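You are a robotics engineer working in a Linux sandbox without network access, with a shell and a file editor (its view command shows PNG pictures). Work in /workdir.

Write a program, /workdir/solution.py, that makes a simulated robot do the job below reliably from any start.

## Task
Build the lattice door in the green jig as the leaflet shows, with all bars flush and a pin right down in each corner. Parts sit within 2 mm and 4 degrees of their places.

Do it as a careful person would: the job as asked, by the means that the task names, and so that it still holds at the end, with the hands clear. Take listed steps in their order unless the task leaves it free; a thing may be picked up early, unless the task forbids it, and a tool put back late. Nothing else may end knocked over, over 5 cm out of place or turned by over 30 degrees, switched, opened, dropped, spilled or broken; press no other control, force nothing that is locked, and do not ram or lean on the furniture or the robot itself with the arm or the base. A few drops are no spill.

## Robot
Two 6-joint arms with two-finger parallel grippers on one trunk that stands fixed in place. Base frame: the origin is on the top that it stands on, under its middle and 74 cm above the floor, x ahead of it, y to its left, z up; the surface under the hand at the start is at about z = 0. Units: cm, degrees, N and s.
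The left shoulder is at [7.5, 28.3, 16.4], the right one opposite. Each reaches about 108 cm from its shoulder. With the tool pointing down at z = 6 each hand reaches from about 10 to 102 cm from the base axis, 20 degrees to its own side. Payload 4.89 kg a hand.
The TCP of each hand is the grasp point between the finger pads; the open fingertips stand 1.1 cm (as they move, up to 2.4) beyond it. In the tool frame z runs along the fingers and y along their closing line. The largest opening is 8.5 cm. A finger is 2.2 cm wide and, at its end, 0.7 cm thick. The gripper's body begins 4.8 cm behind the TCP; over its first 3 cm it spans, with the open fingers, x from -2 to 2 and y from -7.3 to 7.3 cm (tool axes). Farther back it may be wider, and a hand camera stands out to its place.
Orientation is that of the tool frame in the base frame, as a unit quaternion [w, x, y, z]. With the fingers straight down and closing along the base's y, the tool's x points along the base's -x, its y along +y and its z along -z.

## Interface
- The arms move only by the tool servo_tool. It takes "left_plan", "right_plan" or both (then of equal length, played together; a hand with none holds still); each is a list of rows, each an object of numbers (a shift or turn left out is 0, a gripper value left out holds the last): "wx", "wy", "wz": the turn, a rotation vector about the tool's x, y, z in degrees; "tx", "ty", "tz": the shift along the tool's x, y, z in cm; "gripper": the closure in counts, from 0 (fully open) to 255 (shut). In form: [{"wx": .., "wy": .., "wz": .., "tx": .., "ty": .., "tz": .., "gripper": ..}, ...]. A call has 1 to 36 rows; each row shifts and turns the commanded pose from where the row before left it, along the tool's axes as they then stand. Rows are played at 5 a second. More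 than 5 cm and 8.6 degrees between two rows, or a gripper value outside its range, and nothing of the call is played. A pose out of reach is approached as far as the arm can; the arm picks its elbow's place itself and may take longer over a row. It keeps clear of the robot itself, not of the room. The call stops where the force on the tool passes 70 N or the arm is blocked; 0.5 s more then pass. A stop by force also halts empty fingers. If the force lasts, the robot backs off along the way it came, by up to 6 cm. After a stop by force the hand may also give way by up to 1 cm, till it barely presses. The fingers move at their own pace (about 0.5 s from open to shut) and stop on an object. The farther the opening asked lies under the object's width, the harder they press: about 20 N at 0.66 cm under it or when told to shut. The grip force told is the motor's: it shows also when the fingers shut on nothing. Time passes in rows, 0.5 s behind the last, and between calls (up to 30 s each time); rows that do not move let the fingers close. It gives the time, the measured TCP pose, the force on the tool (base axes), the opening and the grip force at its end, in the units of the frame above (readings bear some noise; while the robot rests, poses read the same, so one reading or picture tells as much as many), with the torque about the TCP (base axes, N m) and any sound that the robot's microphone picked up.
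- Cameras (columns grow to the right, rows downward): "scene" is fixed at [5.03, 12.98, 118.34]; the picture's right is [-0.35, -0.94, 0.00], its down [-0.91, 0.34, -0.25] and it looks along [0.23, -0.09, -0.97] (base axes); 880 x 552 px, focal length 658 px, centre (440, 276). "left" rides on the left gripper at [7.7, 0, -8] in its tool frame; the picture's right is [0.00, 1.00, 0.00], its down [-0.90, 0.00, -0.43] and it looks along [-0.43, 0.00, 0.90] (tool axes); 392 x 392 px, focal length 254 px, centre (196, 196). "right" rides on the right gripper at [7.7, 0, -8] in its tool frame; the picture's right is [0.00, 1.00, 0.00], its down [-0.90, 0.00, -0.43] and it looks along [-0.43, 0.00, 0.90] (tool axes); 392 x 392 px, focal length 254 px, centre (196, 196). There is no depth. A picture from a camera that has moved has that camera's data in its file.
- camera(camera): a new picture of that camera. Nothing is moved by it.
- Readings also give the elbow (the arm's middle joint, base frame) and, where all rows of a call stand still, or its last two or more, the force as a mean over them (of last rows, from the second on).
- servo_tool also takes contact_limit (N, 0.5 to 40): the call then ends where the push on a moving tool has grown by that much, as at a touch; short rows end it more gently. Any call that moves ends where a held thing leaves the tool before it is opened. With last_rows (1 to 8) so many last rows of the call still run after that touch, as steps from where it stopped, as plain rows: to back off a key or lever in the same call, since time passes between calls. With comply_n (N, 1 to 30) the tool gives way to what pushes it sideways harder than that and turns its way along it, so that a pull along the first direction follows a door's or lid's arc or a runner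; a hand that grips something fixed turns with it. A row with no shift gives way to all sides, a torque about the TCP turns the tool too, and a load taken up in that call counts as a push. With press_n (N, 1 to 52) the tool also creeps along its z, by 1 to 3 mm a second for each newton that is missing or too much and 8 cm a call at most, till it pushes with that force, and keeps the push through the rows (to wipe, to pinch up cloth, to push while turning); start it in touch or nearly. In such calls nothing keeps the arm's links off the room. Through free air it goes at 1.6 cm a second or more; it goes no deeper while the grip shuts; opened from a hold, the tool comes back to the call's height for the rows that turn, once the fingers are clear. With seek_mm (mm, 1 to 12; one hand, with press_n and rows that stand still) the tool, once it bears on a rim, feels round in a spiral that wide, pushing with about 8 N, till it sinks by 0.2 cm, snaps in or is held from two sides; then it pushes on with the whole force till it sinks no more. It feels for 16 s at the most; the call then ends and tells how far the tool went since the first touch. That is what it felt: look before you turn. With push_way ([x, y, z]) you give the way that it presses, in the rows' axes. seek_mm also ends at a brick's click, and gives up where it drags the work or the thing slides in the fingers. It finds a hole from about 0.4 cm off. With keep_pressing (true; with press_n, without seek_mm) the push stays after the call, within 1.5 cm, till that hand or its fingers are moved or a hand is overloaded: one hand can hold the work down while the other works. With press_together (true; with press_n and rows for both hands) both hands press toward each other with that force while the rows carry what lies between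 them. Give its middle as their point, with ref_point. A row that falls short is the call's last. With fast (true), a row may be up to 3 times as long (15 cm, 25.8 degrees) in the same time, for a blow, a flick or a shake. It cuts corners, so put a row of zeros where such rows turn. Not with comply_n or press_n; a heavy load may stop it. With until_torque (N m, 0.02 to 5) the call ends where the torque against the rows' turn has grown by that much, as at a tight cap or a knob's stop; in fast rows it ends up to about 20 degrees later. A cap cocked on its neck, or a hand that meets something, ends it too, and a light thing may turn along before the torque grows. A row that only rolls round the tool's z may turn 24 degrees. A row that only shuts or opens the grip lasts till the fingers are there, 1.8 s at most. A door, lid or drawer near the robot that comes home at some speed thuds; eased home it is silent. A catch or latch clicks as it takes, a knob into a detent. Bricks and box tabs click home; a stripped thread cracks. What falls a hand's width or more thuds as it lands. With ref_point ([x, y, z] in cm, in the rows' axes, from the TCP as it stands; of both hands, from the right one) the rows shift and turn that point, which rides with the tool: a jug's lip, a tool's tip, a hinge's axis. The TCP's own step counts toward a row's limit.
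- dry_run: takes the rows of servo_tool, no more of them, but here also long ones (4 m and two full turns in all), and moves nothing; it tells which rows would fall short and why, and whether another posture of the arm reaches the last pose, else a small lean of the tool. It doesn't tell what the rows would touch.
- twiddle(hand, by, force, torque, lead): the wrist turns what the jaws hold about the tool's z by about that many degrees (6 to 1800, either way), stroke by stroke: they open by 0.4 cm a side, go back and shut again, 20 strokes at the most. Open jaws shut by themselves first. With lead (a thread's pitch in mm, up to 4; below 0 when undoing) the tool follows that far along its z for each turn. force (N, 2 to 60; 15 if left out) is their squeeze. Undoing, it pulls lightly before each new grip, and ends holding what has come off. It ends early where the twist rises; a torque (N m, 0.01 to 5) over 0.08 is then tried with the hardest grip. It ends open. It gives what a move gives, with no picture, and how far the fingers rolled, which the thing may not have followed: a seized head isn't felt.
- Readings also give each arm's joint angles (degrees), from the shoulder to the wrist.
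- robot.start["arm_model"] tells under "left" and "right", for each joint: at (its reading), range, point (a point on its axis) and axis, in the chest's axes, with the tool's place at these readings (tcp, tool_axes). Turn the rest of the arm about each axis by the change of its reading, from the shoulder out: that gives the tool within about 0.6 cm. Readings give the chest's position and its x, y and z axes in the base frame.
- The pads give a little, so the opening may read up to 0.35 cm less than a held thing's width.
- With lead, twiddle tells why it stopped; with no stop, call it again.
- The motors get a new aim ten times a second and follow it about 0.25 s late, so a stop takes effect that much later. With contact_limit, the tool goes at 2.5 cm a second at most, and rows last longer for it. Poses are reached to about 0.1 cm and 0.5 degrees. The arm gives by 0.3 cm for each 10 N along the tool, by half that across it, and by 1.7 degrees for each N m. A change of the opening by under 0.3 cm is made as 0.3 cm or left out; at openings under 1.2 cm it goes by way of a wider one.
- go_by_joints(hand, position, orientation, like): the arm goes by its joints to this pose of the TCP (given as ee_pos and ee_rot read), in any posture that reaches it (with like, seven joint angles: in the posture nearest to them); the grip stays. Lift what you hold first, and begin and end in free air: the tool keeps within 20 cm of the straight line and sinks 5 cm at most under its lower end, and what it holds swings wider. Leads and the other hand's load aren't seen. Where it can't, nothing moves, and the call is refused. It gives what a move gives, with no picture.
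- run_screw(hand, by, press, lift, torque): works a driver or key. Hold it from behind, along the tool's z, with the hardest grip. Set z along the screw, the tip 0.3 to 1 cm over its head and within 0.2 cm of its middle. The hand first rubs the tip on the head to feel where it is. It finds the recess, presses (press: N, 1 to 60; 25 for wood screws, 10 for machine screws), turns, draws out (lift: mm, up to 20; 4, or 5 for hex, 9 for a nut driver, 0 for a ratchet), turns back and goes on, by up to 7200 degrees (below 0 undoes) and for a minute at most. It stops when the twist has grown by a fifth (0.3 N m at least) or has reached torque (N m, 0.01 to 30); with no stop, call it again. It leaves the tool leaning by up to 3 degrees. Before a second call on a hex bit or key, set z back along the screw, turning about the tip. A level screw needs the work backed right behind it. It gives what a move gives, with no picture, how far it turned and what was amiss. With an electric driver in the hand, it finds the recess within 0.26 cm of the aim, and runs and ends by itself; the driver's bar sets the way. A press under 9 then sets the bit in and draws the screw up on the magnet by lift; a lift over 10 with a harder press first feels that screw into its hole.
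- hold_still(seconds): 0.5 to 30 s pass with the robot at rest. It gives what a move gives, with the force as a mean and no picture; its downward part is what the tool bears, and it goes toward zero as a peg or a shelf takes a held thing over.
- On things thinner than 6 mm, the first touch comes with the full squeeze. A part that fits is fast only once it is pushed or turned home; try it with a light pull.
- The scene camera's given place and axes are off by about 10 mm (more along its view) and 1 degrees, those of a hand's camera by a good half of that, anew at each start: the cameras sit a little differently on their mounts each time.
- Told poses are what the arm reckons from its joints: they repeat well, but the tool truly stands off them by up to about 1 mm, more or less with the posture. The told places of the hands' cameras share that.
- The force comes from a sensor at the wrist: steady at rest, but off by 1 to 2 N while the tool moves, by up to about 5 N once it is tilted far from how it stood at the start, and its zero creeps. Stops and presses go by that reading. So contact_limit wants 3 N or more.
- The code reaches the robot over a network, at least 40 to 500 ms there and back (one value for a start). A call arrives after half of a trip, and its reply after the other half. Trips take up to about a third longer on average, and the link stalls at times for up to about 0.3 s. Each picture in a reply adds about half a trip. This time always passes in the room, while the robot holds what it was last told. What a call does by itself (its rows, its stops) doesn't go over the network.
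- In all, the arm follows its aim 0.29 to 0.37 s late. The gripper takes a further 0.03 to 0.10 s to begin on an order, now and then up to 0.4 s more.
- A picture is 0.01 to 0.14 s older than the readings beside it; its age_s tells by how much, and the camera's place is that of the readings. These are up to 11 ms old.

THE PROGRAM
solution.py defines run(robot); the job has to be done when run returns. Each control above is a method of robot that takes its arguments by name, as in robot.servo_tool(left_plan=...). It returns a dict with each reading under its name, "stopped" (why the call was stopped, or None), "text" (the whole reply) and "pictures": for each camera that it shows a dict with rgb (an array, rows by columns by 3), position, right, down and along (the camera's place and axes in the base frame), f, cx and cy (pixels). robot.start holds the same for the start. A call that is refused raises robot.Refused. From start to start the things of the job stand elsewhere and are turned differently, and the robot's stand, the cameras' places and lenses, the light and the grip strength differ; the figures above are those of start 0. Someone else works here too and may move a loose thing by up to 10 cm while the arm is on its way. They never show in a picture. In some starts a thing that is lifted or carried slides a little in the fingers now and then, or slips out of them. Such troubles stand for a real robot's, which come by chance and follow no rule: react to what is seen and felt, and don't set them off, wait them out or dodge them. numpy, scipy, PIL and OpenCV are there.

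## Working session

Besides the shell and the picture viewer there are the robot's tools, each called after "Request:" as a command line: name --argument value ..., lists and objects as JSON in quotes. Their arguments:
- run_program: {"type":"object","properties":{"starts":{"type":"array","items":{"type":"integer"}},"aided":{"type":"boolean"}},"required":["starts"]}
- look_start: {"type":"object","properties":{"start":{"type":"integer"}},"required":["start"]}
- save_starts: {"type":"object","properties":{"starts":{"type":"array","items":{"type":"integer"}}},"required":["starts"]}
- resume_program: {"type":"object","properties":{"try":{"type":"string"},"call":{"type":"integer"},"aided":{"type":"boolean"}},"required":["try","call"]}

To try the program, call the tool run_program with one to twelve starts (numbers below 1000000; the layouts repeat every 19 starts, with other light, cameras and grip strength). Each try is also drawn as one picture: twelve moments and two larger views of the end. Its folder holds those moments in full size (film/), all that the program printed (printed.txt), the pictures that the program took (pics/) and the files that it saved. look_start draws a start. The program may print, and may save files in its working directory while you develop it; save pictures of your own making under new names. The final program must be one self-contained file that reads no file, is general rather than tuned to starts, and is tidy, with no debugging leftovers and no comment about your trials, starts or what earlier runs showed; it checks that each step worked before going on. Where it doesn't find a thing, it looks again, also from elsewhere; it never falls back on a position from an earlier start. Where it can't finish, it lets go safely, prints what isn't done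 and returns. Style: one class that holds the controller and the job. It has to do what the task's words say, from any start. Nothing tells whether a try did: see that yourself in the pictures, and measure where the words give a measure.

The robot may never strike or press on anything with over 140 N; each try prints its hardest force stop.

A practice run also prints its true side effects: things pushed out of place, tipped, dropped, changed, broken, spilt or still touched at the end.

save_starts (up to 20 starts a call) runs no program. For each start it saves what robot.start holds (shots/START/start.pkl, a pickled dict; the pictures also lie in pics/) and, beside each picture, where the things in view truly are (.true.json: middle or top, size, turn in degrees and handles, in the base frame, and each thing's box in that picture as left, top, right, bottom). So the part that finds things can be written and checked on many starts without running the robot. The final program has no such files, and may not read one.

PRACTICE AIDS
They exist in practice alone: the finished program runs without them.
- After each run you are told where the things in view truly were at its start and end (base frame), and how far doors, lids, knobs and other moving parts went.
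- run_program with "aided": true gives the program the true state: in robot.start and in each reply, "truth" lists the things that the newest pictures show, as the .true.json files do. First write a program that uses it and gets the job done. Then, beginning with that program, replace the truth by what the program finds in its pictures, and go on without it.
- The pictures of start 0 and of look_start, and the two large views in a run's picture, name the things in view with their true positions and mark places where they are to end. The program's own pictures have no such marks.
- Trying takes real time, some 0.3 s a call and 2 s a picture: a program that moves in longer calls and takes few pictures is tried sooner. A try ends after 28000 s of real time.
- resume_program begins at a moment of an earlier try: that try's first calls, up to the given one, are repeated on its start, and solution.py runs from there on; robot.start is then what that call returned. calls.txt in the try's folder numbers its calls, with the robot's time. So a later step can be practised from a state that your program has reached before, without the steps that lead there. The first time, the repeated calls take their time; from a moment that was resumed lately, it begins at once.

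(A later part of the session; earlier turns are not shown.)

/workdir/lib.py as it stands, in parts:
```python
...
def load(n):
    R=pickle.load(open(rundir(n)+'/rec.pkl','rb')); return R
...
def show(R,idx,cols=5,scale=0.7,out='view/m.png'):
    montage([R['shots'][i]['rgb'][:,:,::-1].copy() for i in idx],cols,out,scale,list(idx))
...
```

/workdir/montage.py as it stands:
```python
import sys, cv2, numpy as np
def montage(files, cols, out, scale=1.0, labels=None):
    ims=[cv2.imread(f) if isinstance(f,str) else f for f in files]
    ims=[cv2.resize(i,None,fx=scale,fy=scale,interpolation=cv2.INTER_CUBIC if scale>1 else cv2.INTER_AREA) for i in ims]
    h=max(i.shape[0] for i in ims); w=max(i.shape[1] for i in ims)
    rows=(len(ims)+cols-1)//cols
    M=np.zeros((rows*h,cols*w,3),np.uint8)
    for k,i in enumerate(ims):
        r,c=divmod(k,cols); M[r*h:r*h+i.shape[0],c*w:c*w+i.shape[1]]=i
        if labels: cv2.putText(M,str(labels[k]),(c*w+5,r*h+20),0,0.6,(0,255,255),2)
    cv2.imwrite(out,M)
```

View /workdir/runs/010_start0/film.png

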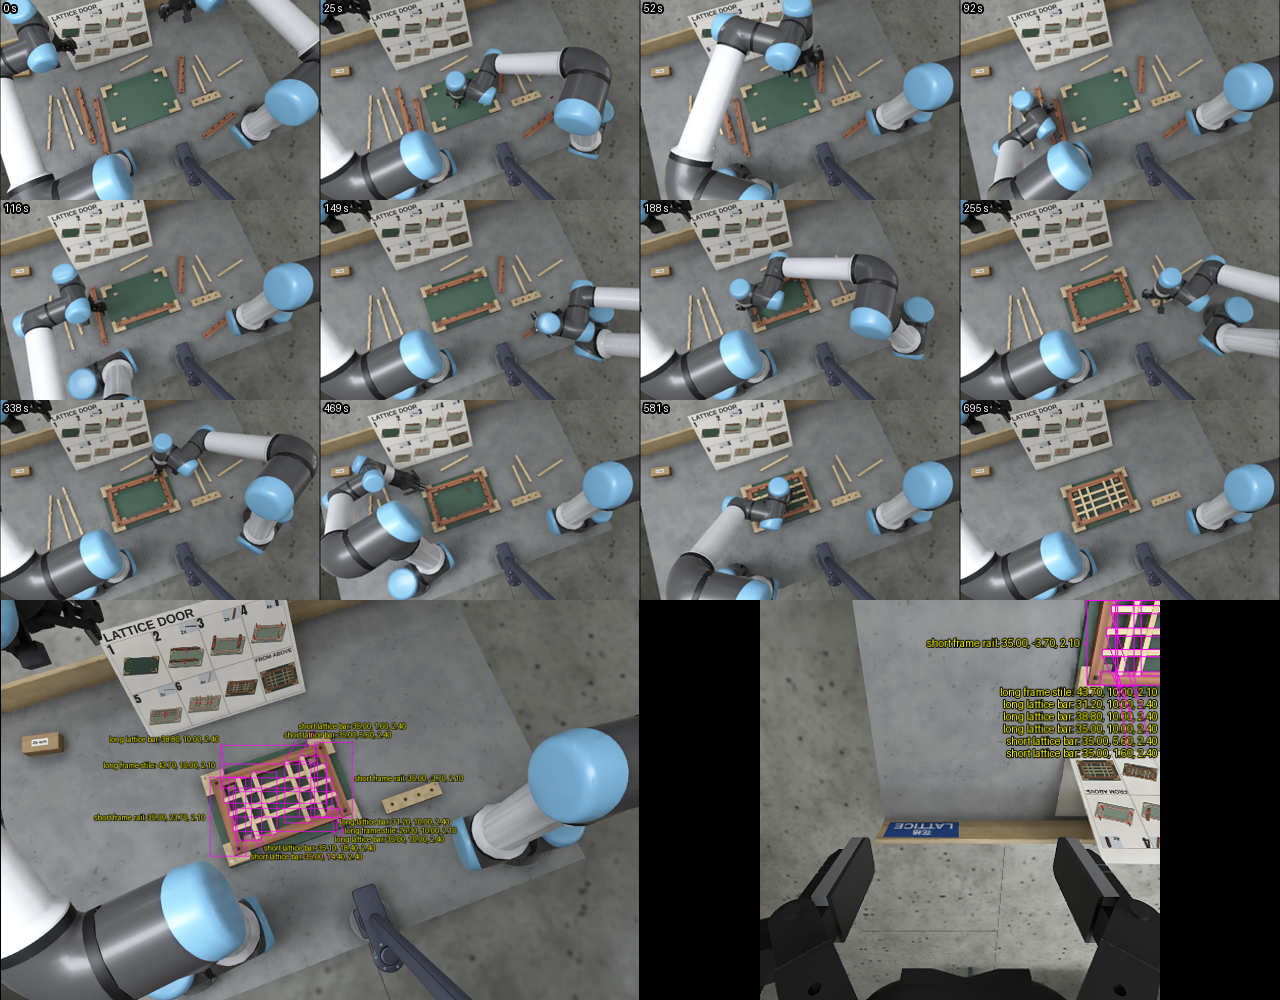

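```bash
cd /workdir; ls runs/010_start0 runs/010_start0/film; grep -v '^  #' runs/010_start0/printed.txt | cut -c1-200
```

```text
runs/010_start0:
calls.txt
film
film.png
pics
printed.txt
rec.pkl
solution.py
state_103.pkl
state_117.pkl
state_190.pkl
state_210.pkl
state_249.pkl
state_265.pkl
state_280.pkl
state_294.pkl
state_308.pkl
state_323.pkl
state_337.pkl
state_351.pkl
state_366.pkl
state_54.pkl
state_68.pkl
state_87.pkl

runs/010_start0/film:
00_0s.png
01_25s.png
02_52s.png
03_92s.png
04_116s.png
05_149s.png
06_188s.png
07_255s.png
08_338s.png
09_469s.png
10_581s.png
11_695s.png
    right table -7.26229325651584e-05 [34.993 10.01  -0.    -0.002 -0.004 89.964] 0.9383565557548332 [-0.037  0.589 -0.616  0.142 -0.511  0.172]
    leaflet [60.993 15.01   0.     0.     0.     0.   ]
    left table -0.020056405983564618 [34.959 10.023 -0.     0.003 -0.001 89.982] 0.9436940192806313 [-0.458 -0.19   0.252  0.436  0.241 -0.129]
    leaflet [60.959 16.023  0.     0.     0.     0.   ]
== prepared at call 54 (real 216 s, cpu 5 s)
    leads [(0.92, [36.8, 38.0]), (0.86, [28.6, 32.2]), (0.37, [36.2, -12.4]), (0.33, [9.6, -22.0]), (0.29, [13.6, 33.6])]
    seen [0.93, 0.83, 0.49, 0.33, 0.32, 0.31, 0.28] [36.983 38.047  0.893  0.001  0.006 -0.019] 0.9723514426285967
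    grasp 0.17095829345813718 [ 0.    0.   -1.68  0.    0.    0.  ] 0.0
    late look [ 0.012 -0.033 -0.     0.004 -0.018  0.042] 0.8897331572794789
    at grasp [ 0.015 -0.014  0.043  0.004 -0.103  0.023]
    in hand [-0.048  0.001 -0.    -0.001 -0.004  0.036] [-0.039  0.001 -0.001 -0.    -0.406 -0.004] [0.88 0.91]
    over [-0.009 -0.037 -0.007  0.078  0.345 -0.108]
    down [-0.008 -0.019 -0.027 -0.003 -0.061 -0.108] 0
    top -0.010254266246679133
== done stile at call 68 (real 302 s, cpu 11 s)
    seen [0.9, 0.32, 0.31] [ 28.593  32.219   0.893   0.013   0.002 175.206] 0.9801886524019976
    grasp 1.1377334258581693 [   2.      0.     -1.68   -0.     -0.   -180.  ] 0.0
    late look [-0.001 -0.001 -0.005  0.002 -0.008 -0.003] 0.0935870304632795
    seen [0.86, 0.52, 0.32, 0.32, 0.12, 0.11, 0.11] [ 34.665  32.023   0.898  -0.015   0.004 175.291] 0.9500127668094664
    grasp 0.10845629637831548 [  -0.     -0.     -1.68   -0.     -0.   -180.  ] 0.0
    late look [ 0.02  -0.01  -0.013  0.006 -0.003 -0.014] 0.9383437326750139
    at grasp [-0.001 -0.075  0.015  0.33  -0.122 -0.136]
    in hand [-0.003 -0.005  0.    -0.003  0.004 -0.088] [ 0.011  0.    -0.004 -0.001  0.494 -0.085] [0.86 0.89]
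    over [-0.049  0.001  0.016 -0.163 -0.12   0.416]
    down [-0.002  0.014 -0.024 -0.082 -0.363 -0.071] 0
    top -0.009881754346257487
== done stile at call 87 (real 407 s, cpu 15 s)
    leads [(0.97, [9.6, -22.0]), (0.94, [40.6, -14.2]), (0.28, [23.8, 32.6])]
    seen [0.95, 0.41, 0.2, 0.14, 0.11] [  9.489 -21.995   0.895  -0.004   0.007 106.656] 0.9062388676871685
    grasp 2.0458634907139266 [-0.495  0.    -1.857  0.    12.     0.   ] 0.0
    late look [ 0.003  0.007 -0.009  0.006  0.004  0.019] 0.9272278409353852
    at grasp [-0.04   0.058 -0.046 -0.1    0.113 -0.263]
    in hand [-0.026  0.019 -0.001  0.001 -0.001 -0.101] [-0.007  0.039 -0.056 -0.    -0.56   0.103] [0.83 0.84]
    over [ 0.029 -0.028  0.008  0.14   0.17   0.151]
    down [-0.051 -0.028  0.658  0.14   0.17   0.151] 0
    wiggled [-0.051 -0.023 -0.062  0.23   0.17  -0.089]
    top -0.006926625879274173
== done rail at call 103 (real 553 s, cpu 20 s)
    seen [0.94, 0.44, 0.22, 0.15, 0.13] [ 40.575 -14.171   0.897  -0.002  -0.002 -21.441] 0.9988219171184404
    grasp 0.34667906962193745 [ 0.    0.   -1.68  0.    0.    0.  ] 0.0
    late look [ 0.005 -0.009 -0.006 -0.001 -0.008 -0.074] 0.9682263708413928
    at grasp [ 0.066 -0.013 -0.019  0.152  0.213 -0.198]
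    in hand [ 0.01   0.029  0.    -0.001 -0.002 -0.225] [ 0.055  0.025 -0.045 -0.001 -0.567 -0.326] [0.85 0.91]
    over [ 0.007 -0.018 -0.03   0.456  0.248 -0.304]
    down [ 0.014  0.006 -0.019 -0.115 -0.327  0.041] 0
    top -2.2078417851734145e-05
== done rail at call 117 (real 662 s, cpu 22 s)
    leads [(1.0, [68.3, 14.0]), (1.0, [67.8, 30.4]), (0.99, [67.9, 17.4]), (0.99, [68.3, 20.4]), (0.86, [26.3, -24.9]), (0.83, [67.3, 8.8]), (0.73, [24.0, -15.6]), (0.72, [24.1, -19.2]), (0.7, [20.1, 
    seen [ 26.274 -24.777   1.548] [0.001 0.001 1.   ] 0.7835418047292251
    grasp 0.2921631157988012 [-0.    0.   -2.83  0.    0.    0.  ] 0.0
    late look [-0.002 -0.005 -0.013 -0.014  0.036 -0.   ] 0.7491390244499074
    at grasp [-0.053 -0.04  -0.056  0.295  0.139  0.   ]
    in hand [-0.022 -0.002 -0.581  0.001 -0.018  0.   ] [-0.806 -1.166 -0.93   5.248 -2.624 -0.033] [0.17 0.52]
    over [ 0.022 -0.045  0.07  -0.102 -0.136  0.095]
    down [ 0.019 -0.019  0.905 -0.183  0.005  0.091] 0
    wiggled [-0.013 -0.217 -0.16  -0.065  0.447  0.068]
    top -0.32401181577934235
    seen [ 23.983 -15.572   1.933] [ 0. -0.  1.] 0.7475660268011554
    grasp 0.2769784397115435 [ -0.    -0.    -2.83  -0.     0.   -30.  ] 0.0
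    late look [ 0.004 -0.012 -0.012 -0.007 -0.004 -0.   ] 0.7180053120714288
    at grasp [ 0.004  0.007 -0.09   0.221  0.057  0.093]
    in hand [-0.022 -0.01  -0.626  0.012 -0.015 -0.   ] [-0.269 -0.8   -1.554 -9.051 -3.371 -0.124] [0.28 0.35]
    over [-0.024 -0.038  0.054  0.261 -0.002 -0.057]
    down [ 0.032 -0.046  1.694  0.121  0.079 -0.057] 0
    wiggled [-0.274 -0.114 -0.186  0.173  0.331  1.501]
    top -0.5204281037605734
    seen [ 23.995 -19.181   1.885] [-0.  0.  1.] 0.786285457486836
    grasp 0.29151799733032835 [ -0.    -0.    -2.83  -0.     0.   -15.  ] 0.0
    late look [ 0.002 -0.009 -0.013 -0.008 -0.029  0.   ] 0.7890678119144673
    at grasp [-0.008  0.048  0.022  0.077  0.172 -0.174]
    in hand [ 0.004 -0.003  0.016 -0.005 -0.011  0.   ] [ 0.046  0.039  0.001  0.342 -2.039  0.   ] [0.21 0.31]
    over [ 0.087 -0.074  0.148 -0.075 -0.402 -0.057]
    down [ 0.211 -0.267  1.728 -0.419 -0.517 -0.056] 0
    wiggled [ 0.583 -0.424  0.618  0.615 -0.172  1.832]
    wiggled [ 0.794 -0.654  0.268  0.392 -0.401  5.202]
    wiggled [ 0.446 -0.599 -0.082  0.052 -0.285  7.848]
    top -1.410244803724991
    seen [49.722 -8.283  0.379] [-0.57   0.82   0.054] 0.9988759926236269
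    grasp 9.8284480259994 [   2.269    0.      -1.893   73.213    0.    -164.438] 0.0
    late look [-0.022  0.009  0.004  0.078  0.013  0.   ] 0.875
    at grasp [-0.032  0.109 -0.001  0.038  0.18  -0.363]
    in hand [-0.006 -0.019 -0.094  0.015 -0.013  0.   ] [-0.424  0.071 -0.399  0.55  -1.259  0.002] [0.32 0.27]
    over [ 0.016  0.079  0.001 -0.047  0.111  0.184]
    down [ 0.006 -0.052  0.663  0.011 -0.177 -0.145] 0.7103702933519505
    top -0.056009348395408054
== done pin at call 190 (real 1645 s, cpu 36 s)
    seen [ 20.118 -33.48    1.541] [-0.  0.  1.] 0.904175366997678
    grasp 3.3306491151750786 [ -0.251   0.935  -2.624  21.95  -16.843 103.267] 0.0
    late look [ 0.002 -0.009  0.006 -0.039 -0.017  0.   ] 0.830344988282519
    at grasp [-0.048 -0.08  -0.088 -0.058  0.26  -0.047]
    in hand [ 0.034 -0.015  0.107 -0.017 -0.023  0.   ] [ 0.008 -0.11   0.013 -1.519 -0.467  0.   ] [0.72 0.84]
    over [ 0.012 -0.001  0.041  0.22  -0.067  0.196]
    down [-0.033 -0.055  0.135  0.091  0.319 -0.13 ] 0.17780004414518302
    top -0.06824457409353535
== done pin at call 210 (real 1739 s, cpu 37 s)
    leaflet [60.993 15.01   0.     0.     0.     0.   ]
    leaflet [60.959 15.023  0.     0.     0.     0.   ]
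    leads [(1.0, [67.0, 31.1]), (1.0, [67.4, 20.2]), (1.0, [66.9, 18.2]), (1.0, [64.7, -2.3]), (0.98, [69.5, 10.1]), (0.95, [48.3, -14.6]), (0.72, [38.0, 4.4])]
    seen [ 47.282 -14.437   0.385] [-0.991  0.133  0.025] 0.9917100926527608
    grasp 11.29731648947869 [   2.269    0.      -1.893   73.213    0.    -164.438] 0.0
    late look [-0.012 -0.015  0.002  0.017 -0.038  0.   ] 0.7806243097685552
    at grasp [-0.003  0.023  0.047 -0.252 -0.146  0.033]
    in hand [ 0.001  0.018 -0.046  0.003 -0.012 -0.   ] [0.053 0.068 0.055 0.179 2.694 0.003] [0.31 0.32]
    over [ 0.011  0.046 -0.039  0.063 -0.171  0.078]
    down [ 0.012 -0.022  0.718  0.078 -0.355  0.147] 0.7749713014875912
    top -0.04005962411920816
== done pin at call 249 (real 1952 s, cpu 42 s)
    seen [37.997  4.453  1.608] [-0.899 -0.434  0.067] 0.9219649876707319
    grasp 7.595538883004667 [   2.269    0.      -1.893   73.213    0.    -164.438] 0.0
    late look [-0.004 -0.015  0.003 -0.082  0.029  0.   ] 0.8943944905608616
    at grasp [-0.017  0.032  0.029  0.064  0.237 -0.079]
    in hand [ 0.016  0.007  0.148 -0.005  0.013  0.   ] [-0.039 -0.009  0.15  -0.73   2.332  0.001] [0.27 0.39]
    over [-0.018  0.056 -0.003  0.099  0.097  0.041]
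    down [-0.001 -0.06   0.949 -0.     0.036 -0.116] 1.0141178370405322
    top 0.0151869598902854
== done pin at call 265 (real 2057 s, cpu 43 s)
    leads [(0.55, [39.4, 55.0]), (0.49, [35.8, 48.2]), (0.38, [41.0, 43.2]), (0.21, [34.6, -26.8]), (0.19, [35.2, -21.8]), (0.19, [70.4, 73.8]), (0.17, [33.8, -34.4]), (0.16, [71.4, 72.8]), (0.16, [68
    seen [0.77, 0.68, 0.58, 0.2, 0.18, 0.16, 0.16, 0.15, 0.12, 0.1] [ 39.466  54.946   0.597   0.      0.003 -16.112] 0.9864202454370797
    grasp 0.4769785454341805 [ 0.    0.   -1.98  0.    0.    0.  ] 0.0
    late look [ 0.008  0.004 -0.008 -0.002  0.     0.009] 0.9778332780090746
    at grasp [ 0.034 -0.007 -0.051  0.193 -0.262 -0.005]
    in hand [-0.061  0.006 -0.001  0.001 -0.004  0.001] [-0.06   0.005  0.012  0.001 -0.438 -0.022] [0.94 0.96]
    over [-0.064  0.08  -0.062  0.084  0.012 -0.143]
    down [ 0.051  0.014  0.438 -0.079 -0.15   0.343] 0
    wiggled [ 0.044  0.027 -0.072  0.002 -0.231  0.343]
    top -0.020648127789243187
== done long bar at call 280 (real 2210 s, cpu 49 s)
    seen [0.62, 0.6, 0.28, 0.21, 0.15, 0.15] [35.844 48.09   0.597  0.001  0.004  1.556] 0.992795329624038
    grasp 0.3081755966136903 [ 0.    0.   -1.98  0.    0.    0.  ] 0.0
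    late look [ 0.02   0.02   0.006  0.    -0.014 -0.035] 0.9859246557104269
    at grasp [ 0.054 -0.009  0.044  0.116  0.012 -0.084]
    in hand [-0.053  0.008  0.001 -0.    -0.001 -0.015] [-0.011  0.011 -0.041 -0.    -0.44  -0.019] [0.94 0.96]
    over [ 0.031  0.071 -0.015  0.082 -0.258 -0.159]
    down [ 0.034  0.004 -0.045  0.163 -0.339  0.165] 0
    top -0.009801279380931227
== done long bar at call 294 (real 2286 s, cpu 51 s)
    seen [0.46] [  41.123   43.231    0.598   -0.01    -0.001 -174.276] 0.9894863953370423
    grasp 0.16339396098267364 [  -0.     -0.     -1.98   -0.     -0.   -180.  ] 0.0
    late look [ 0.032  0.005 -0.014 -0.001 -0.003 -0.005] 0.971295328225264
    at grasp [-0.017 -0.015  0.033  0.    -0.009 -0.011]
    in hand [ 0.042 -0.008  0.001  0.001  0.002  0.052] [ 0.04  -0.007  0.006  0.002  0.162  0.039] [0.92 0.95]
    over [ 0.04   0.001 -0.036 -0.001  0.157  0.07 ]
    down [-0.066 -0.079  0.003 -0.001  0.319  0.07 ] 0
    top -0.010042096344999418
== done long bar at call 308 (real 2372 s, cpu 53 s)
    leads [(0.71, [35.0, -39.4]), (0.68, [39.4, -26.2]), (0.68, [54.4, 6.8]), (0.63, [34.6, -21.8]), (0.31, [69.0, 69.0]), (0.3, [25.0, -20.8]), (0.25, [23.0, -20.8]), (0.21, [69.8, 67.4]), (0.18, [67
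    seen [0.79, 0.65, 0.31, 0.29, 0.29, 0.28, 0.17, 0.13, 0.13, 0.12] [ 35.04  -39.613   0.595   0.001   0.001 -76.16 ] 1.0
    grasp 1.372235211097482 [-1.9   0.   -1.98  0.    0.    0.  ] 0.0
    late look [-0.024 -0.003 -0.007  0.    -0.    -0.028] 0.9939450774341821
    at grasp [-0.03  -0.023  0.008 -0.232 -0.111  0.004]
    in hand [-0.     0.03  -0.001 -0.    -0.001 -0.042] [-0.     0.031 -0.082 -0.    -0.307 -0.032] [0.96 0.98]
    over [-0.01   0.029 -0.002 -0.116 -0.001 -0.121]
    down [-0.06   0.046 -0.001  0.114 -0.574  0.223] 0
    top -0.01998208854521888
== done short bar at call 323 (real 2507 s, cpu 59 s)
    seen [0.84, 0.76, 0.67, 0.43, 0.31, 0.3, 0.29, 0.25, 0.25, 0.23] [ 39.516 -26.162   0.597  -0.      0.001   5.881] 1.0
    grasp 0.9911411032598959 [-1.9   0.   -1.98  0.    0.    0.  ] 0.0
    late look [-0.002 -0.009 -0.006 -0.     0.004 -0.01 ] 1.0
    at grasp [ 0.022  0.029  0.031  0.114  0.001 -0.089]
    in hand [-0.     0.018 -0.    -0.    -0.001 -0.045] [ 0.     0.021 -0.077 -0.    -0.456 -0.004] [0.95 0.96]
    over [ 0.02  -0.02  -0.014 -0.001 -0.113  0.22 ]
    down [ 0.031  0.019 -0.004 -0.001 -0.113 -0.353] 0
    top -0.030316391359533235
== done short bar at call 337 (real 2593 s, cpu 60 s)
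    seen [0.69, 0.18, 0.13, 0.12] [ 54.564   6.565   0.596  -0.     -0.001 -78.772] 1.0
    grasp 1.4420228920493328 [   1.9     0.     -1.98   -0.     -0.   -180.  ] 0.0
    late look [-0.03  -0.04   0.    -0.     0.005 -0.109] 0.9927796158584812
    at grasp [-0.034  0.016 -0.024  0.041  0.415 -0.003]
    in hand [-0.    -0.023 -0.001  0.     0.001  0.009] [-0.    -0.023 -0.077  0.     0.415  0.011] [0.98 0.98]
    over [ 0.017  0.006 -0.009 -0.228 -0.16  -0.071]
    down [ 0.015 -0.016 -0.02   0.001  0.184 -0.07 ] 0
    top -0.020048014167824313
== done short bar at call 351 (real 2690 s, cpu 62 s)
    seen [0.73, 0.38, 0.33, 0.25, 0.22, 0.11] [ 34.657 -21.754   0.6    -0.     -0.      0.599] 1.0
    grasp 1.0618054583388954 [-1.9   0.   -1.98  0.    0.    0.  ] 0.0
    late look [-0.005 -0.01  -0.002 -0.     0.004  0.009] 1.0
    at grasp [-0.028 -0.006 -0.063  0.002 -0.347 -0.079]
    in hand [ 0.     0.023 -0.001 -0.    -0.001 -0.089] [ 0.     0.024 -0.057 -0.    -0.568 -0.068] [0.94 0.94]
    over [ 0.079 -0.017  0.011  0.113  0.121  0.062]
    down [ 0.011 -0.009  0.409 -0.116 -0.223  0.176] 0
    wiggled [ 0.056  0.    -0.035 -0.23  -0.338  0.061]
    top 0.008575155004736601
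== done short bar at call 366 (real 2827 s, cpu 64 s)
ALL DONE
real 2845.572782754898 calls 367
```

```bash
cd /workdir; cat lib.py; sed -n '/done rail at call 117/,/done pin at call 190/p' runs/010_start0/printed.txt | cut -c1-230
```

```text
import pickle,time,glob,sys
exec(open('/workdir/main.py').read().replace('def run(robot)','def run_(robot)'))
from montage import montage
np.set_printoptions(precision=3,suppress=True,linewidth=190)
def rundir(n): return glob.glob('/workdir/runs/%03d_*'%n)[0]
def load(n):
    R=pickle.load(open(rundir(n)+'/rec.pkl','rb')); return R
def mk(R,i,calibrated=True,margin=3):
    s=R['shots'][i]; rgb=s['rgb'].astype(np.float32)
    sh=Record(tool=s['tool'],camera=s['tool']@(R['mount'][s['hand']] if calibrated else CAMERA_MOUNT),f=s['f'],centre=np.array([195.5,195.5]),opening=s['opening'],layers=colour_layers(rgb,s['cast']),rgb=s['rgb'],hand=s['hand'])
    sh.free=free_view(sh,margin); return sh
def show(R,idx,cols=5,scale=0.7,out='view/m.png'):
    montage([R['shots'][i]['rgb'][:,:,::-1].copy() for i in idx],cols,out,scale,list(idx))
def overlay(sh,shape,pose,others=(),sc=2):
    im=cv2.resize(sh.rgb[:,:,::-1],None,fx=sc,fy=sc,interpolation=cv2.INTER_CUBIC)
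    _,px,n=visible_edges(sh,shape,pose,False,others); a=agreement([sh],shape,pose,others)
    for p,g in zip(px,a): cv2.circle(im,tuple(((p+.5)*sc-.5).round().astype(int).tolist()),1,(0,255,0) if g>.5 else (255,0,255),-1)
    return im
def six(p): return step_between(np.eye(4),p)
== done rail at call 117 (real 662 s, cpu 22 s)
    leads [(1.0, [68.3, 14.0]), (1.0, [67.8, 30.4]), (0.99, [67.9, 17.4]), (0.99, [68.3, 20.4]), (0.86, [26.3, -24.9]), (0.83, [67.3, 8.8]), (0.73, [24.0, -15.6]), (0.72, [24.1, -19.2]), (0.7, [20.1, -33.5]), (0.6, [64.0, -0.1])]
  #118 r[15]  t=208 p=[25.69, -25.6, 10.88] F=[-0.1, 0.3, 0.0] T=[-0.04, 0.0, 0.0] w=8.53/0.0  
  #119 shot 37
  #120 r[12]  t=212 p=[26.77, -24.12, 9.88] F=[0.0, -0.6, -0.1] T=[0.09, 0.0, 0.0] w=8.53/0.1  
  #121 shot 38
    seen [ 26.274 -24.777   1.548] [0.001 0.001 1.   ] 0.7835418047292251
  #122 dry every row is in reach
    grasp 0.2921631157988012 [-0.    0.   -2.83  0.    0.    0.  ] 0.0
  #123 r[6]  t=214 p=[26.2, -24.79, 7.32] F=[0.0, -0.1, -0.1] T=[0.04, 0.02, 0.01] w=1.51/0.1  
  #124 shot 39
    late look [-0.002 -0.005 -0.013 -0.014  0.036 -0.   ] 0.7491390244499074
  #125 r[3] {'contact_limit': 6} t=217 p=[26.33, -24.82, 4.42] F=[0.5, -0.5, -0.2] T=[0.08, 0.07, 0.0] w=1.51/0.1  
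    at grasp [-0.053 -0.04  -0.056  0.295  0.139  0.   ]
  #126 r[1]  t=218 p=[26.32, -24.82, 4.42] F=[0.27, -0.42, 0.18] T=[0.02, 0.04, 0.0] w=0.76/19.8  
  #127 r[10]  t=221 p=[43.83, -3.68, 9.79] F=[0.3, -0.4, 0.5] T=[0.06, 0.03, -0.01] w=0.76/19.7  
  #128 shot 40
    in hand [-0.022 -0.002 -0.581  0.001 -0.018  0.   ] [-0.806 -1.166 -0.93   5.248 -2.624 -0.033] [0.17 0.52]
  #129 r[2]  t=222 p=[43.85, -1.9, 8.62] F=[-0.3, -0.9, -0.4] T=[0.12, -0.05, 0.0] w=0.76/20.2  
    over [ 0.022 -0.045  0.07  -0.102 -0.136  0.095]
  #130 r[7] {'contact_limit': 7} t=224 p=[43.84, -1.87, 7.35] F=[0.2, 0.0, -0.4] T=[0.0, 0.05, 0.0] w=0.76/20.2 STOPPED stopped in row 7 (right hand): the force on the tool changed by as much as was asked; the commanded pose now l
    down [ 0.019 -0.019  0.905 -0.183  0.005  0.091] 0
  #131 r[4] {'press_n': 10, 'seek_mm': 4.2} t=242 p=[43.94, -2.05, 6.28] F=[0.12, -0.95, 6.9] T=[-0.08, 0.05, 0.01] w=0.76/19.1  the right tool went since the first touch: [0.07, -0.25, -0.97]
    wiggled [-0.013 -0.217 -0.16  -0.065  0.447  0.068]
  #132 r[3]  t=243 p=[44.05, -2.02, 7.06] F=[0.3, -0.8, -0.9] T=[0.1, 0.04, -0.01] w=0.76/19.8  
  #133 r[2] {'contact_limit': 10} t=245 p=[43.19, -3.74, 7.01] F=[0.1, -0.1, -0.5] T=[0.01, 0.03, 0.0] w=0.76/20.1  
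  #134 r[5] {'press_n': 10} t=247 p=[43.25, -3.72, 6.47] F=[-0.6, -0.26, 6.79] T=[0.03, 0.07, 0.0] w=0.76/19.9  
    top -0.32401181577934235
  #135 r[7]  t=249 p=[43.44, -4.74, 12.27] F=[0.0, -0.1, -0.8] T=[0.01, 0.02, -0.02] w=8.53/0.0  
  #136 shot 41
  #137 r[6]  t=251 p=[23.7, -16.5, 11.61] F=[-0.3, -0.2, -1.1] T=[0.06, -0.02, 0.0] w=8.53/0.1  
  #138 shot 42
  #139 r[12]  t=255 p=[24.3, -14.61, 9.84] F=[0.4, -0.6, 0.1] T=[0.09, 0.06, 0.0] w=8.53/0.1  
  #140 shot 43
    seen [ 23.983 -15.572   1.933] [ 0. -0.  1.] 0.7475660268011554
  #141 dry every row is in reach
    grasp 0.2769784397115435 [ -0.    -0.    -2.83  -0.     0.   -30.  ] 0.0
  #142 r[7]  t=258 p=[23.95, -15.56, 7.71] F=[-0.2, -0.1, -0.3] T=[0.03, -0.02, 0.0] w=1.43/0.0  
  #143 shot 44
    late look [ 0.004 -0.012 -0.012 -0.007 -0.004 -0.   ] 0.7180053120714288
  #144 r[3] {'contact_limit': 6} t=260 p=[23.98, -15.58, 4.84] F=[-0.2, -0.3, 0.1] T=[0.07, -0.01, 0.02] w=1.43/0.1  
    at grasp [ 0.004  0.007 -0.09   0.221  0.057  0.093]
  #145 r[1]  t=261 p=[23.98, -15.58, 4.84] F=[-0.05, -0.27, 0.19] T=[0.07, 0.03, 0.02] w=0.81/19.5  
  #146 r[9]  t=264 p=[43.67, -3.69, 9.82] F=[-0.2, 0.1, -0.3] T=[0.0, -0.03, -0.01] w=0.81/19.8  
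  #147 shot 45
    in hand [-0.022 -0.01  -0.626  0.012 -0.015 -0.   ] [-0.269 -0.8   -1.554 -9.051 -3.371 -0.124] [0.28 0.35]
  #148 r[1]  t=265 p=[43.68, -3.74, 8.5] F=[0.2, 0.2, 0.1] T=[0.0, 0.02, -0.01] w=0.81/19.7  
    over [-0.024 -0.038  0.054  0.261 -0.002 -0.057]
  #149 r[7] {'contact_limit': 7} t=267 p=[43.74, -3.74, 8.04] F=[0.2, -0.1, -0.3] T=[0.04, 0.03, -0.01] w=0.81/20.1 STOPPED stopped in row 4 (right hand): the force on the tool changed by as much as was asked; the commanded pose n
    down [ 0.032 -0.046  1.694  0.121  0.079 -0.057] 0
  #150 r[4] {'press_n': 10, 'seek_mm': 4.2} t=280 p=[43.45, -3.81, 6.16] F=[1.23, -0.31, 6.31] T=[0.05, -0.02, -0.02] w=0.76/20.1 STOPPED stopped in row 4 (right hand): it sank and bears again, or is held from two sides; the comma
    wiggled [-0.274 -0.114 -0.186  0.173  0.331  1.501]
  #151 r[3]  t=282 p=[43.42, -3.81, 7.21] F=[0.1, 0.2, -0.7] T=[0.0, 0.02, -0.01] w=0.76/19.5  
  #152 r[1] {'contact_limit': 10} t=283 p=[43.69, -3.69, 7.02] F=[0.1, -0.1, 0.1] T=[0.03, 0.01, 0.0] w=0.76/19.9  
  #153 r[5] {'press_n': 10} t=285 p=[43.77, -3.72, 6.26] F=[-0.18, -1.59, 5.82] T=[0.01, 0.1, 0.02] w=0.76/20.4  
    top -0.5204281037605734
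  #154 r[6]  t=287 p=[43.06, -4.73, 12.38] F=[0.0, -0.1, -1.3] T=[0.01, 0.02, -0.02] w=8.53/0.0  
  #155 shot 46
  #156 r[7]  t=289 p=[23.67, -19.95, 11.65] F=[0.6, 0.0, 0.2] T=[0.02, 0.11, -0.02] w=8.53/0.0  
  #157 shot 47
  #158 r[12]  t=293 p=[24.31, -18.5, 9.86] F=[0.1, -0.6, -0.4] T=[0.11, 0.01, -0.02] w=8.53/0.0  
  #159 shot 48
    seen [ 23.995 -19.181   1.885] [-0.  0.  1.] 0.786285457486836
  #160 dry every row is in reach
    grasp 0.29151799733032835 [ -0.    -0.    -2.83  -0.     0.   -15.  ] 0.0
  #161 r[6]  t=296 p=[24.02, -19.27, 7.76] F=[-0.2, -0.2, 0.2] T=[0.05, -0.01, 0.0] w=1.49/0.0  
  #162 shot 49
    late look [ 0.002 -0.009 -0.013 -0.008 -0.029  0.   ] 0.7890678119144673
  #163 r[3] {'contact_limit': 6} t=298 p=[23.99, -19.14, 4.68] F=[0.2, 0.0, -0.2] T=[0.02, 0.03, 0.0] w=1.49/0.0  
    at grasp [-0.008  0.048  0.022  0.077  0.172 -0.174]
  #164 r[1]  t=299 p=[23.99, -19.14, 4.69] F=[0.15, -0.21, 0.1] T=[0.03, 0.01, -0.01] w=0.76/19.3  
  #165 r[10]  t=302 p=[43.68, -3.66, 9.84] F=[-0.3, -0.7, -0.5] T=[0.11, -0.04, -0.01] w=0.76/19.7  
  #166 shot 50
    in hand [ 0.004 -0.003  0.016 -0.005 -0.011  0.   ] [ 0.046  0.039  0.001  0.342 -2.039  0.   ] [0.21 0.31]
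  #167 r[2]  t=304 p=[43.77, -3.74, 7.84] F=[1.2, -1.5, 3.0] T=[-0.01, -0.12, -0.01] w=0.76/19.8  
    over [ 0.087 -0.074  0.148 -0.075 -0.402 -0.057]
  #168 r[7] {'contact_limit': 7} t=305 p=[43.93, -3.88, 7.32] F=[3.7, -2.9, 1.2] T=[-0.03, -0.08, 0.0] w=0.76/19.8 STOPPED stopped in row 5 (right hand): the force on the tool changed by as much as was asked; the commanded pose no
    down [ 0.211 -0.267  1.728 -0.419 -0.517 -0.056] 0
  #169 r[4] {'press_n': 10, 'seek_mm': 4.2} t=320 p=[44.36, -3.98, 6.21] F=[0.55, -2.15, 7.12] T=[-0.03, -0.03, -0.01] w=0.76/19.5 STOPPED stopped in row 4 (right hand): it sank and bears again, or is held from two sides; the comm
    wiggled [ 0.583 -0.424  0.618  0.615 -0.172  1.832]
  #170 r[4] {'press_n': 10, 'seek_mm': 5.0} t=338 p=[44.61, -4.14, 5.86] F=[0.91, -1.98, 7.64] T=[0.05, -0.07, -0.04] w=0.76/19.6  the right tool went since the first touch: [0.27, -0.18, -0.35]
    wiggled [ 0.794 -0.654  0.268  0.392 -0.401  5.202]
  #171 r[4] {'press_n': 10, 'seek_mm': 6.0} t=355 p=[44.26, -4.16, 5.51] F=[1.46, -1.9, 7.58] T=[0.01, -0.08, -0.05] w=0.76/19.3  the right tool went since the first touch: [-0.37, -0.02, -0.34]
    wiggled [ 0.446 -0.599 -0.082  0.052 -0.285  7.848]
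  #172 r[4]  t=357 p=[44.13, -4.1, 6.92] F=[-0.6, 0.0, -0.6] T=[0.02, -0.08, -0.02] w=0.0/15.9  
  #173 r[1] {'contact_limit': 10} t=358 p=[43.64, -3.73, 7.01] F=[0.5, -0.6, -0.5] T=[0.09, 0.06, -0.01] w=0.0/16.2  
  #174 r[5] {'press_n': 10} t=360 p=[43.63, -3.73, 5.37] F=[-0.03, -0.73, 1.34] T=[0.08, 0.04, -0.01] w=0.0/15.7  
    top -1.410244803724991
  #175 r[7]  t=362 p=[44.05, -4.95, 12.58] F=[-0.1, -0.2, -0.8] T=[0.04, -0.02, -0.02] w=8.53/0.0  
  #176 shot 51
  #177 r[13]  t=366 p=[49.49, -8.0, 9.84] F=[-0.2, -0.5, -0.1] T=[0.07, -0.03, -0.01] w=8.48/0.1  
  #178 shot 52
    seen [49.722 -8.283  0.379] [-0.57   0.82   0.054] 0.9988759926236269
  #179 dry every row is in reach
    grasp 9.8284480259994 [   2.269    0.      -1.893   73.213    0.    -164.438] 0.0
  #180 r[6]  t=369 p=[46.59, -3.84, 7.31] F=[-0.7, -0.7, -1.5] T=[-0.01, -0.12, 0.11] w=1.51/0.0  
  #181 shot 53
    late look [-0.022  0.009  0.004  0.078  0.013  0.   ] 0.875
  #182 r[7] {'contact_limit': 6} t=372 p=[48.81, -6.79, 2.79] F=[1.4, 1.2, 1.6] T=[-0.04, -0.09, 0.08] w=1.43/0.0  
    at grasp [-0.032  0.109 -0.001  0.038  0.18  -0.363]
  #183 r[1]  t=373 p=[48.71, -6.84, 2.7] F=[-0.18, 0.04, -0.16] T=[-0.05, -0.11, 0.09] w=0.76/20.2  
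  #184 r[15]  t=377 p=[43.75, -6.01, 8.91] F=[-0.1, 0.1, -2.5] T=[0.3, -0.1, -0.08] w=0.76/19.6  
  #185 shot 54
    in hand [-0.006 -0.019 -0.094  0.015 -0.013  0.   ] [-0.424  0.071 -0.399  0.55  -1.259  0.002] [0.32 0.27]
  #186 r[2]  t=379 p=[43.59, -5.96, 6.87] F=[-0.4, -0.4, -1.8] T=[0.28, -0.13, -0.11] w=0.76/20.0  
    over [ 0.016  0.079  0.001 -0.047  0.111  0.184]
  #187 r[5] {'contact_limit': 7} t=380 p=[43.71, -5.98, 5.42] F=[-0.9, -0.1, 2.4] T=[0.27, -0.18, -0.16] w=0.76/19.4  
    down [ 0.006 -0.052  0.663  0.011 -0.177 -0.145] 0.7103702933519505
  #188 r[5]  t=383 p=[43.65, -5.98, 7.87] F=[-0.5, 0.1, -2.3] T=[0.29, -0.13, -0.15] w=0.0/16.7  
  #189 r[1] {'contact_limit': 10} t=384 p=[43.66, -4.71, 7.07] F=[-0.5, -0.6, -1.8] T=[0.31, -0.15, -0.11] w=0.0/16.4  
  #190 r[5] {'press_n': 10} t=386 p=[43.74, -4.73, 6.75] F=[-1.03, 0.53, 7.72] T=[0.36, -0.13, -0.13] w=0.0/10.3  
    top -0.056009348395408054
== done pin at call 190 (real 1645 s, cpu 36 s)
```

```bash
cd /workdir; sed -i "s|^def rundir(n): .*|def rundir(n): return glob.glob('/workdir/runs/%03d_*'%n)[0] if isinstance(n,int) else '/workdir/runs/%03d_start%d'%n|" lib.py; python - <<'E'
exec(open('lib.py').read())
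R=load((10,0))
show(R,[39,40,41,45,46,50,51,54],4,0.85)
E
```

```text
(no output)
```

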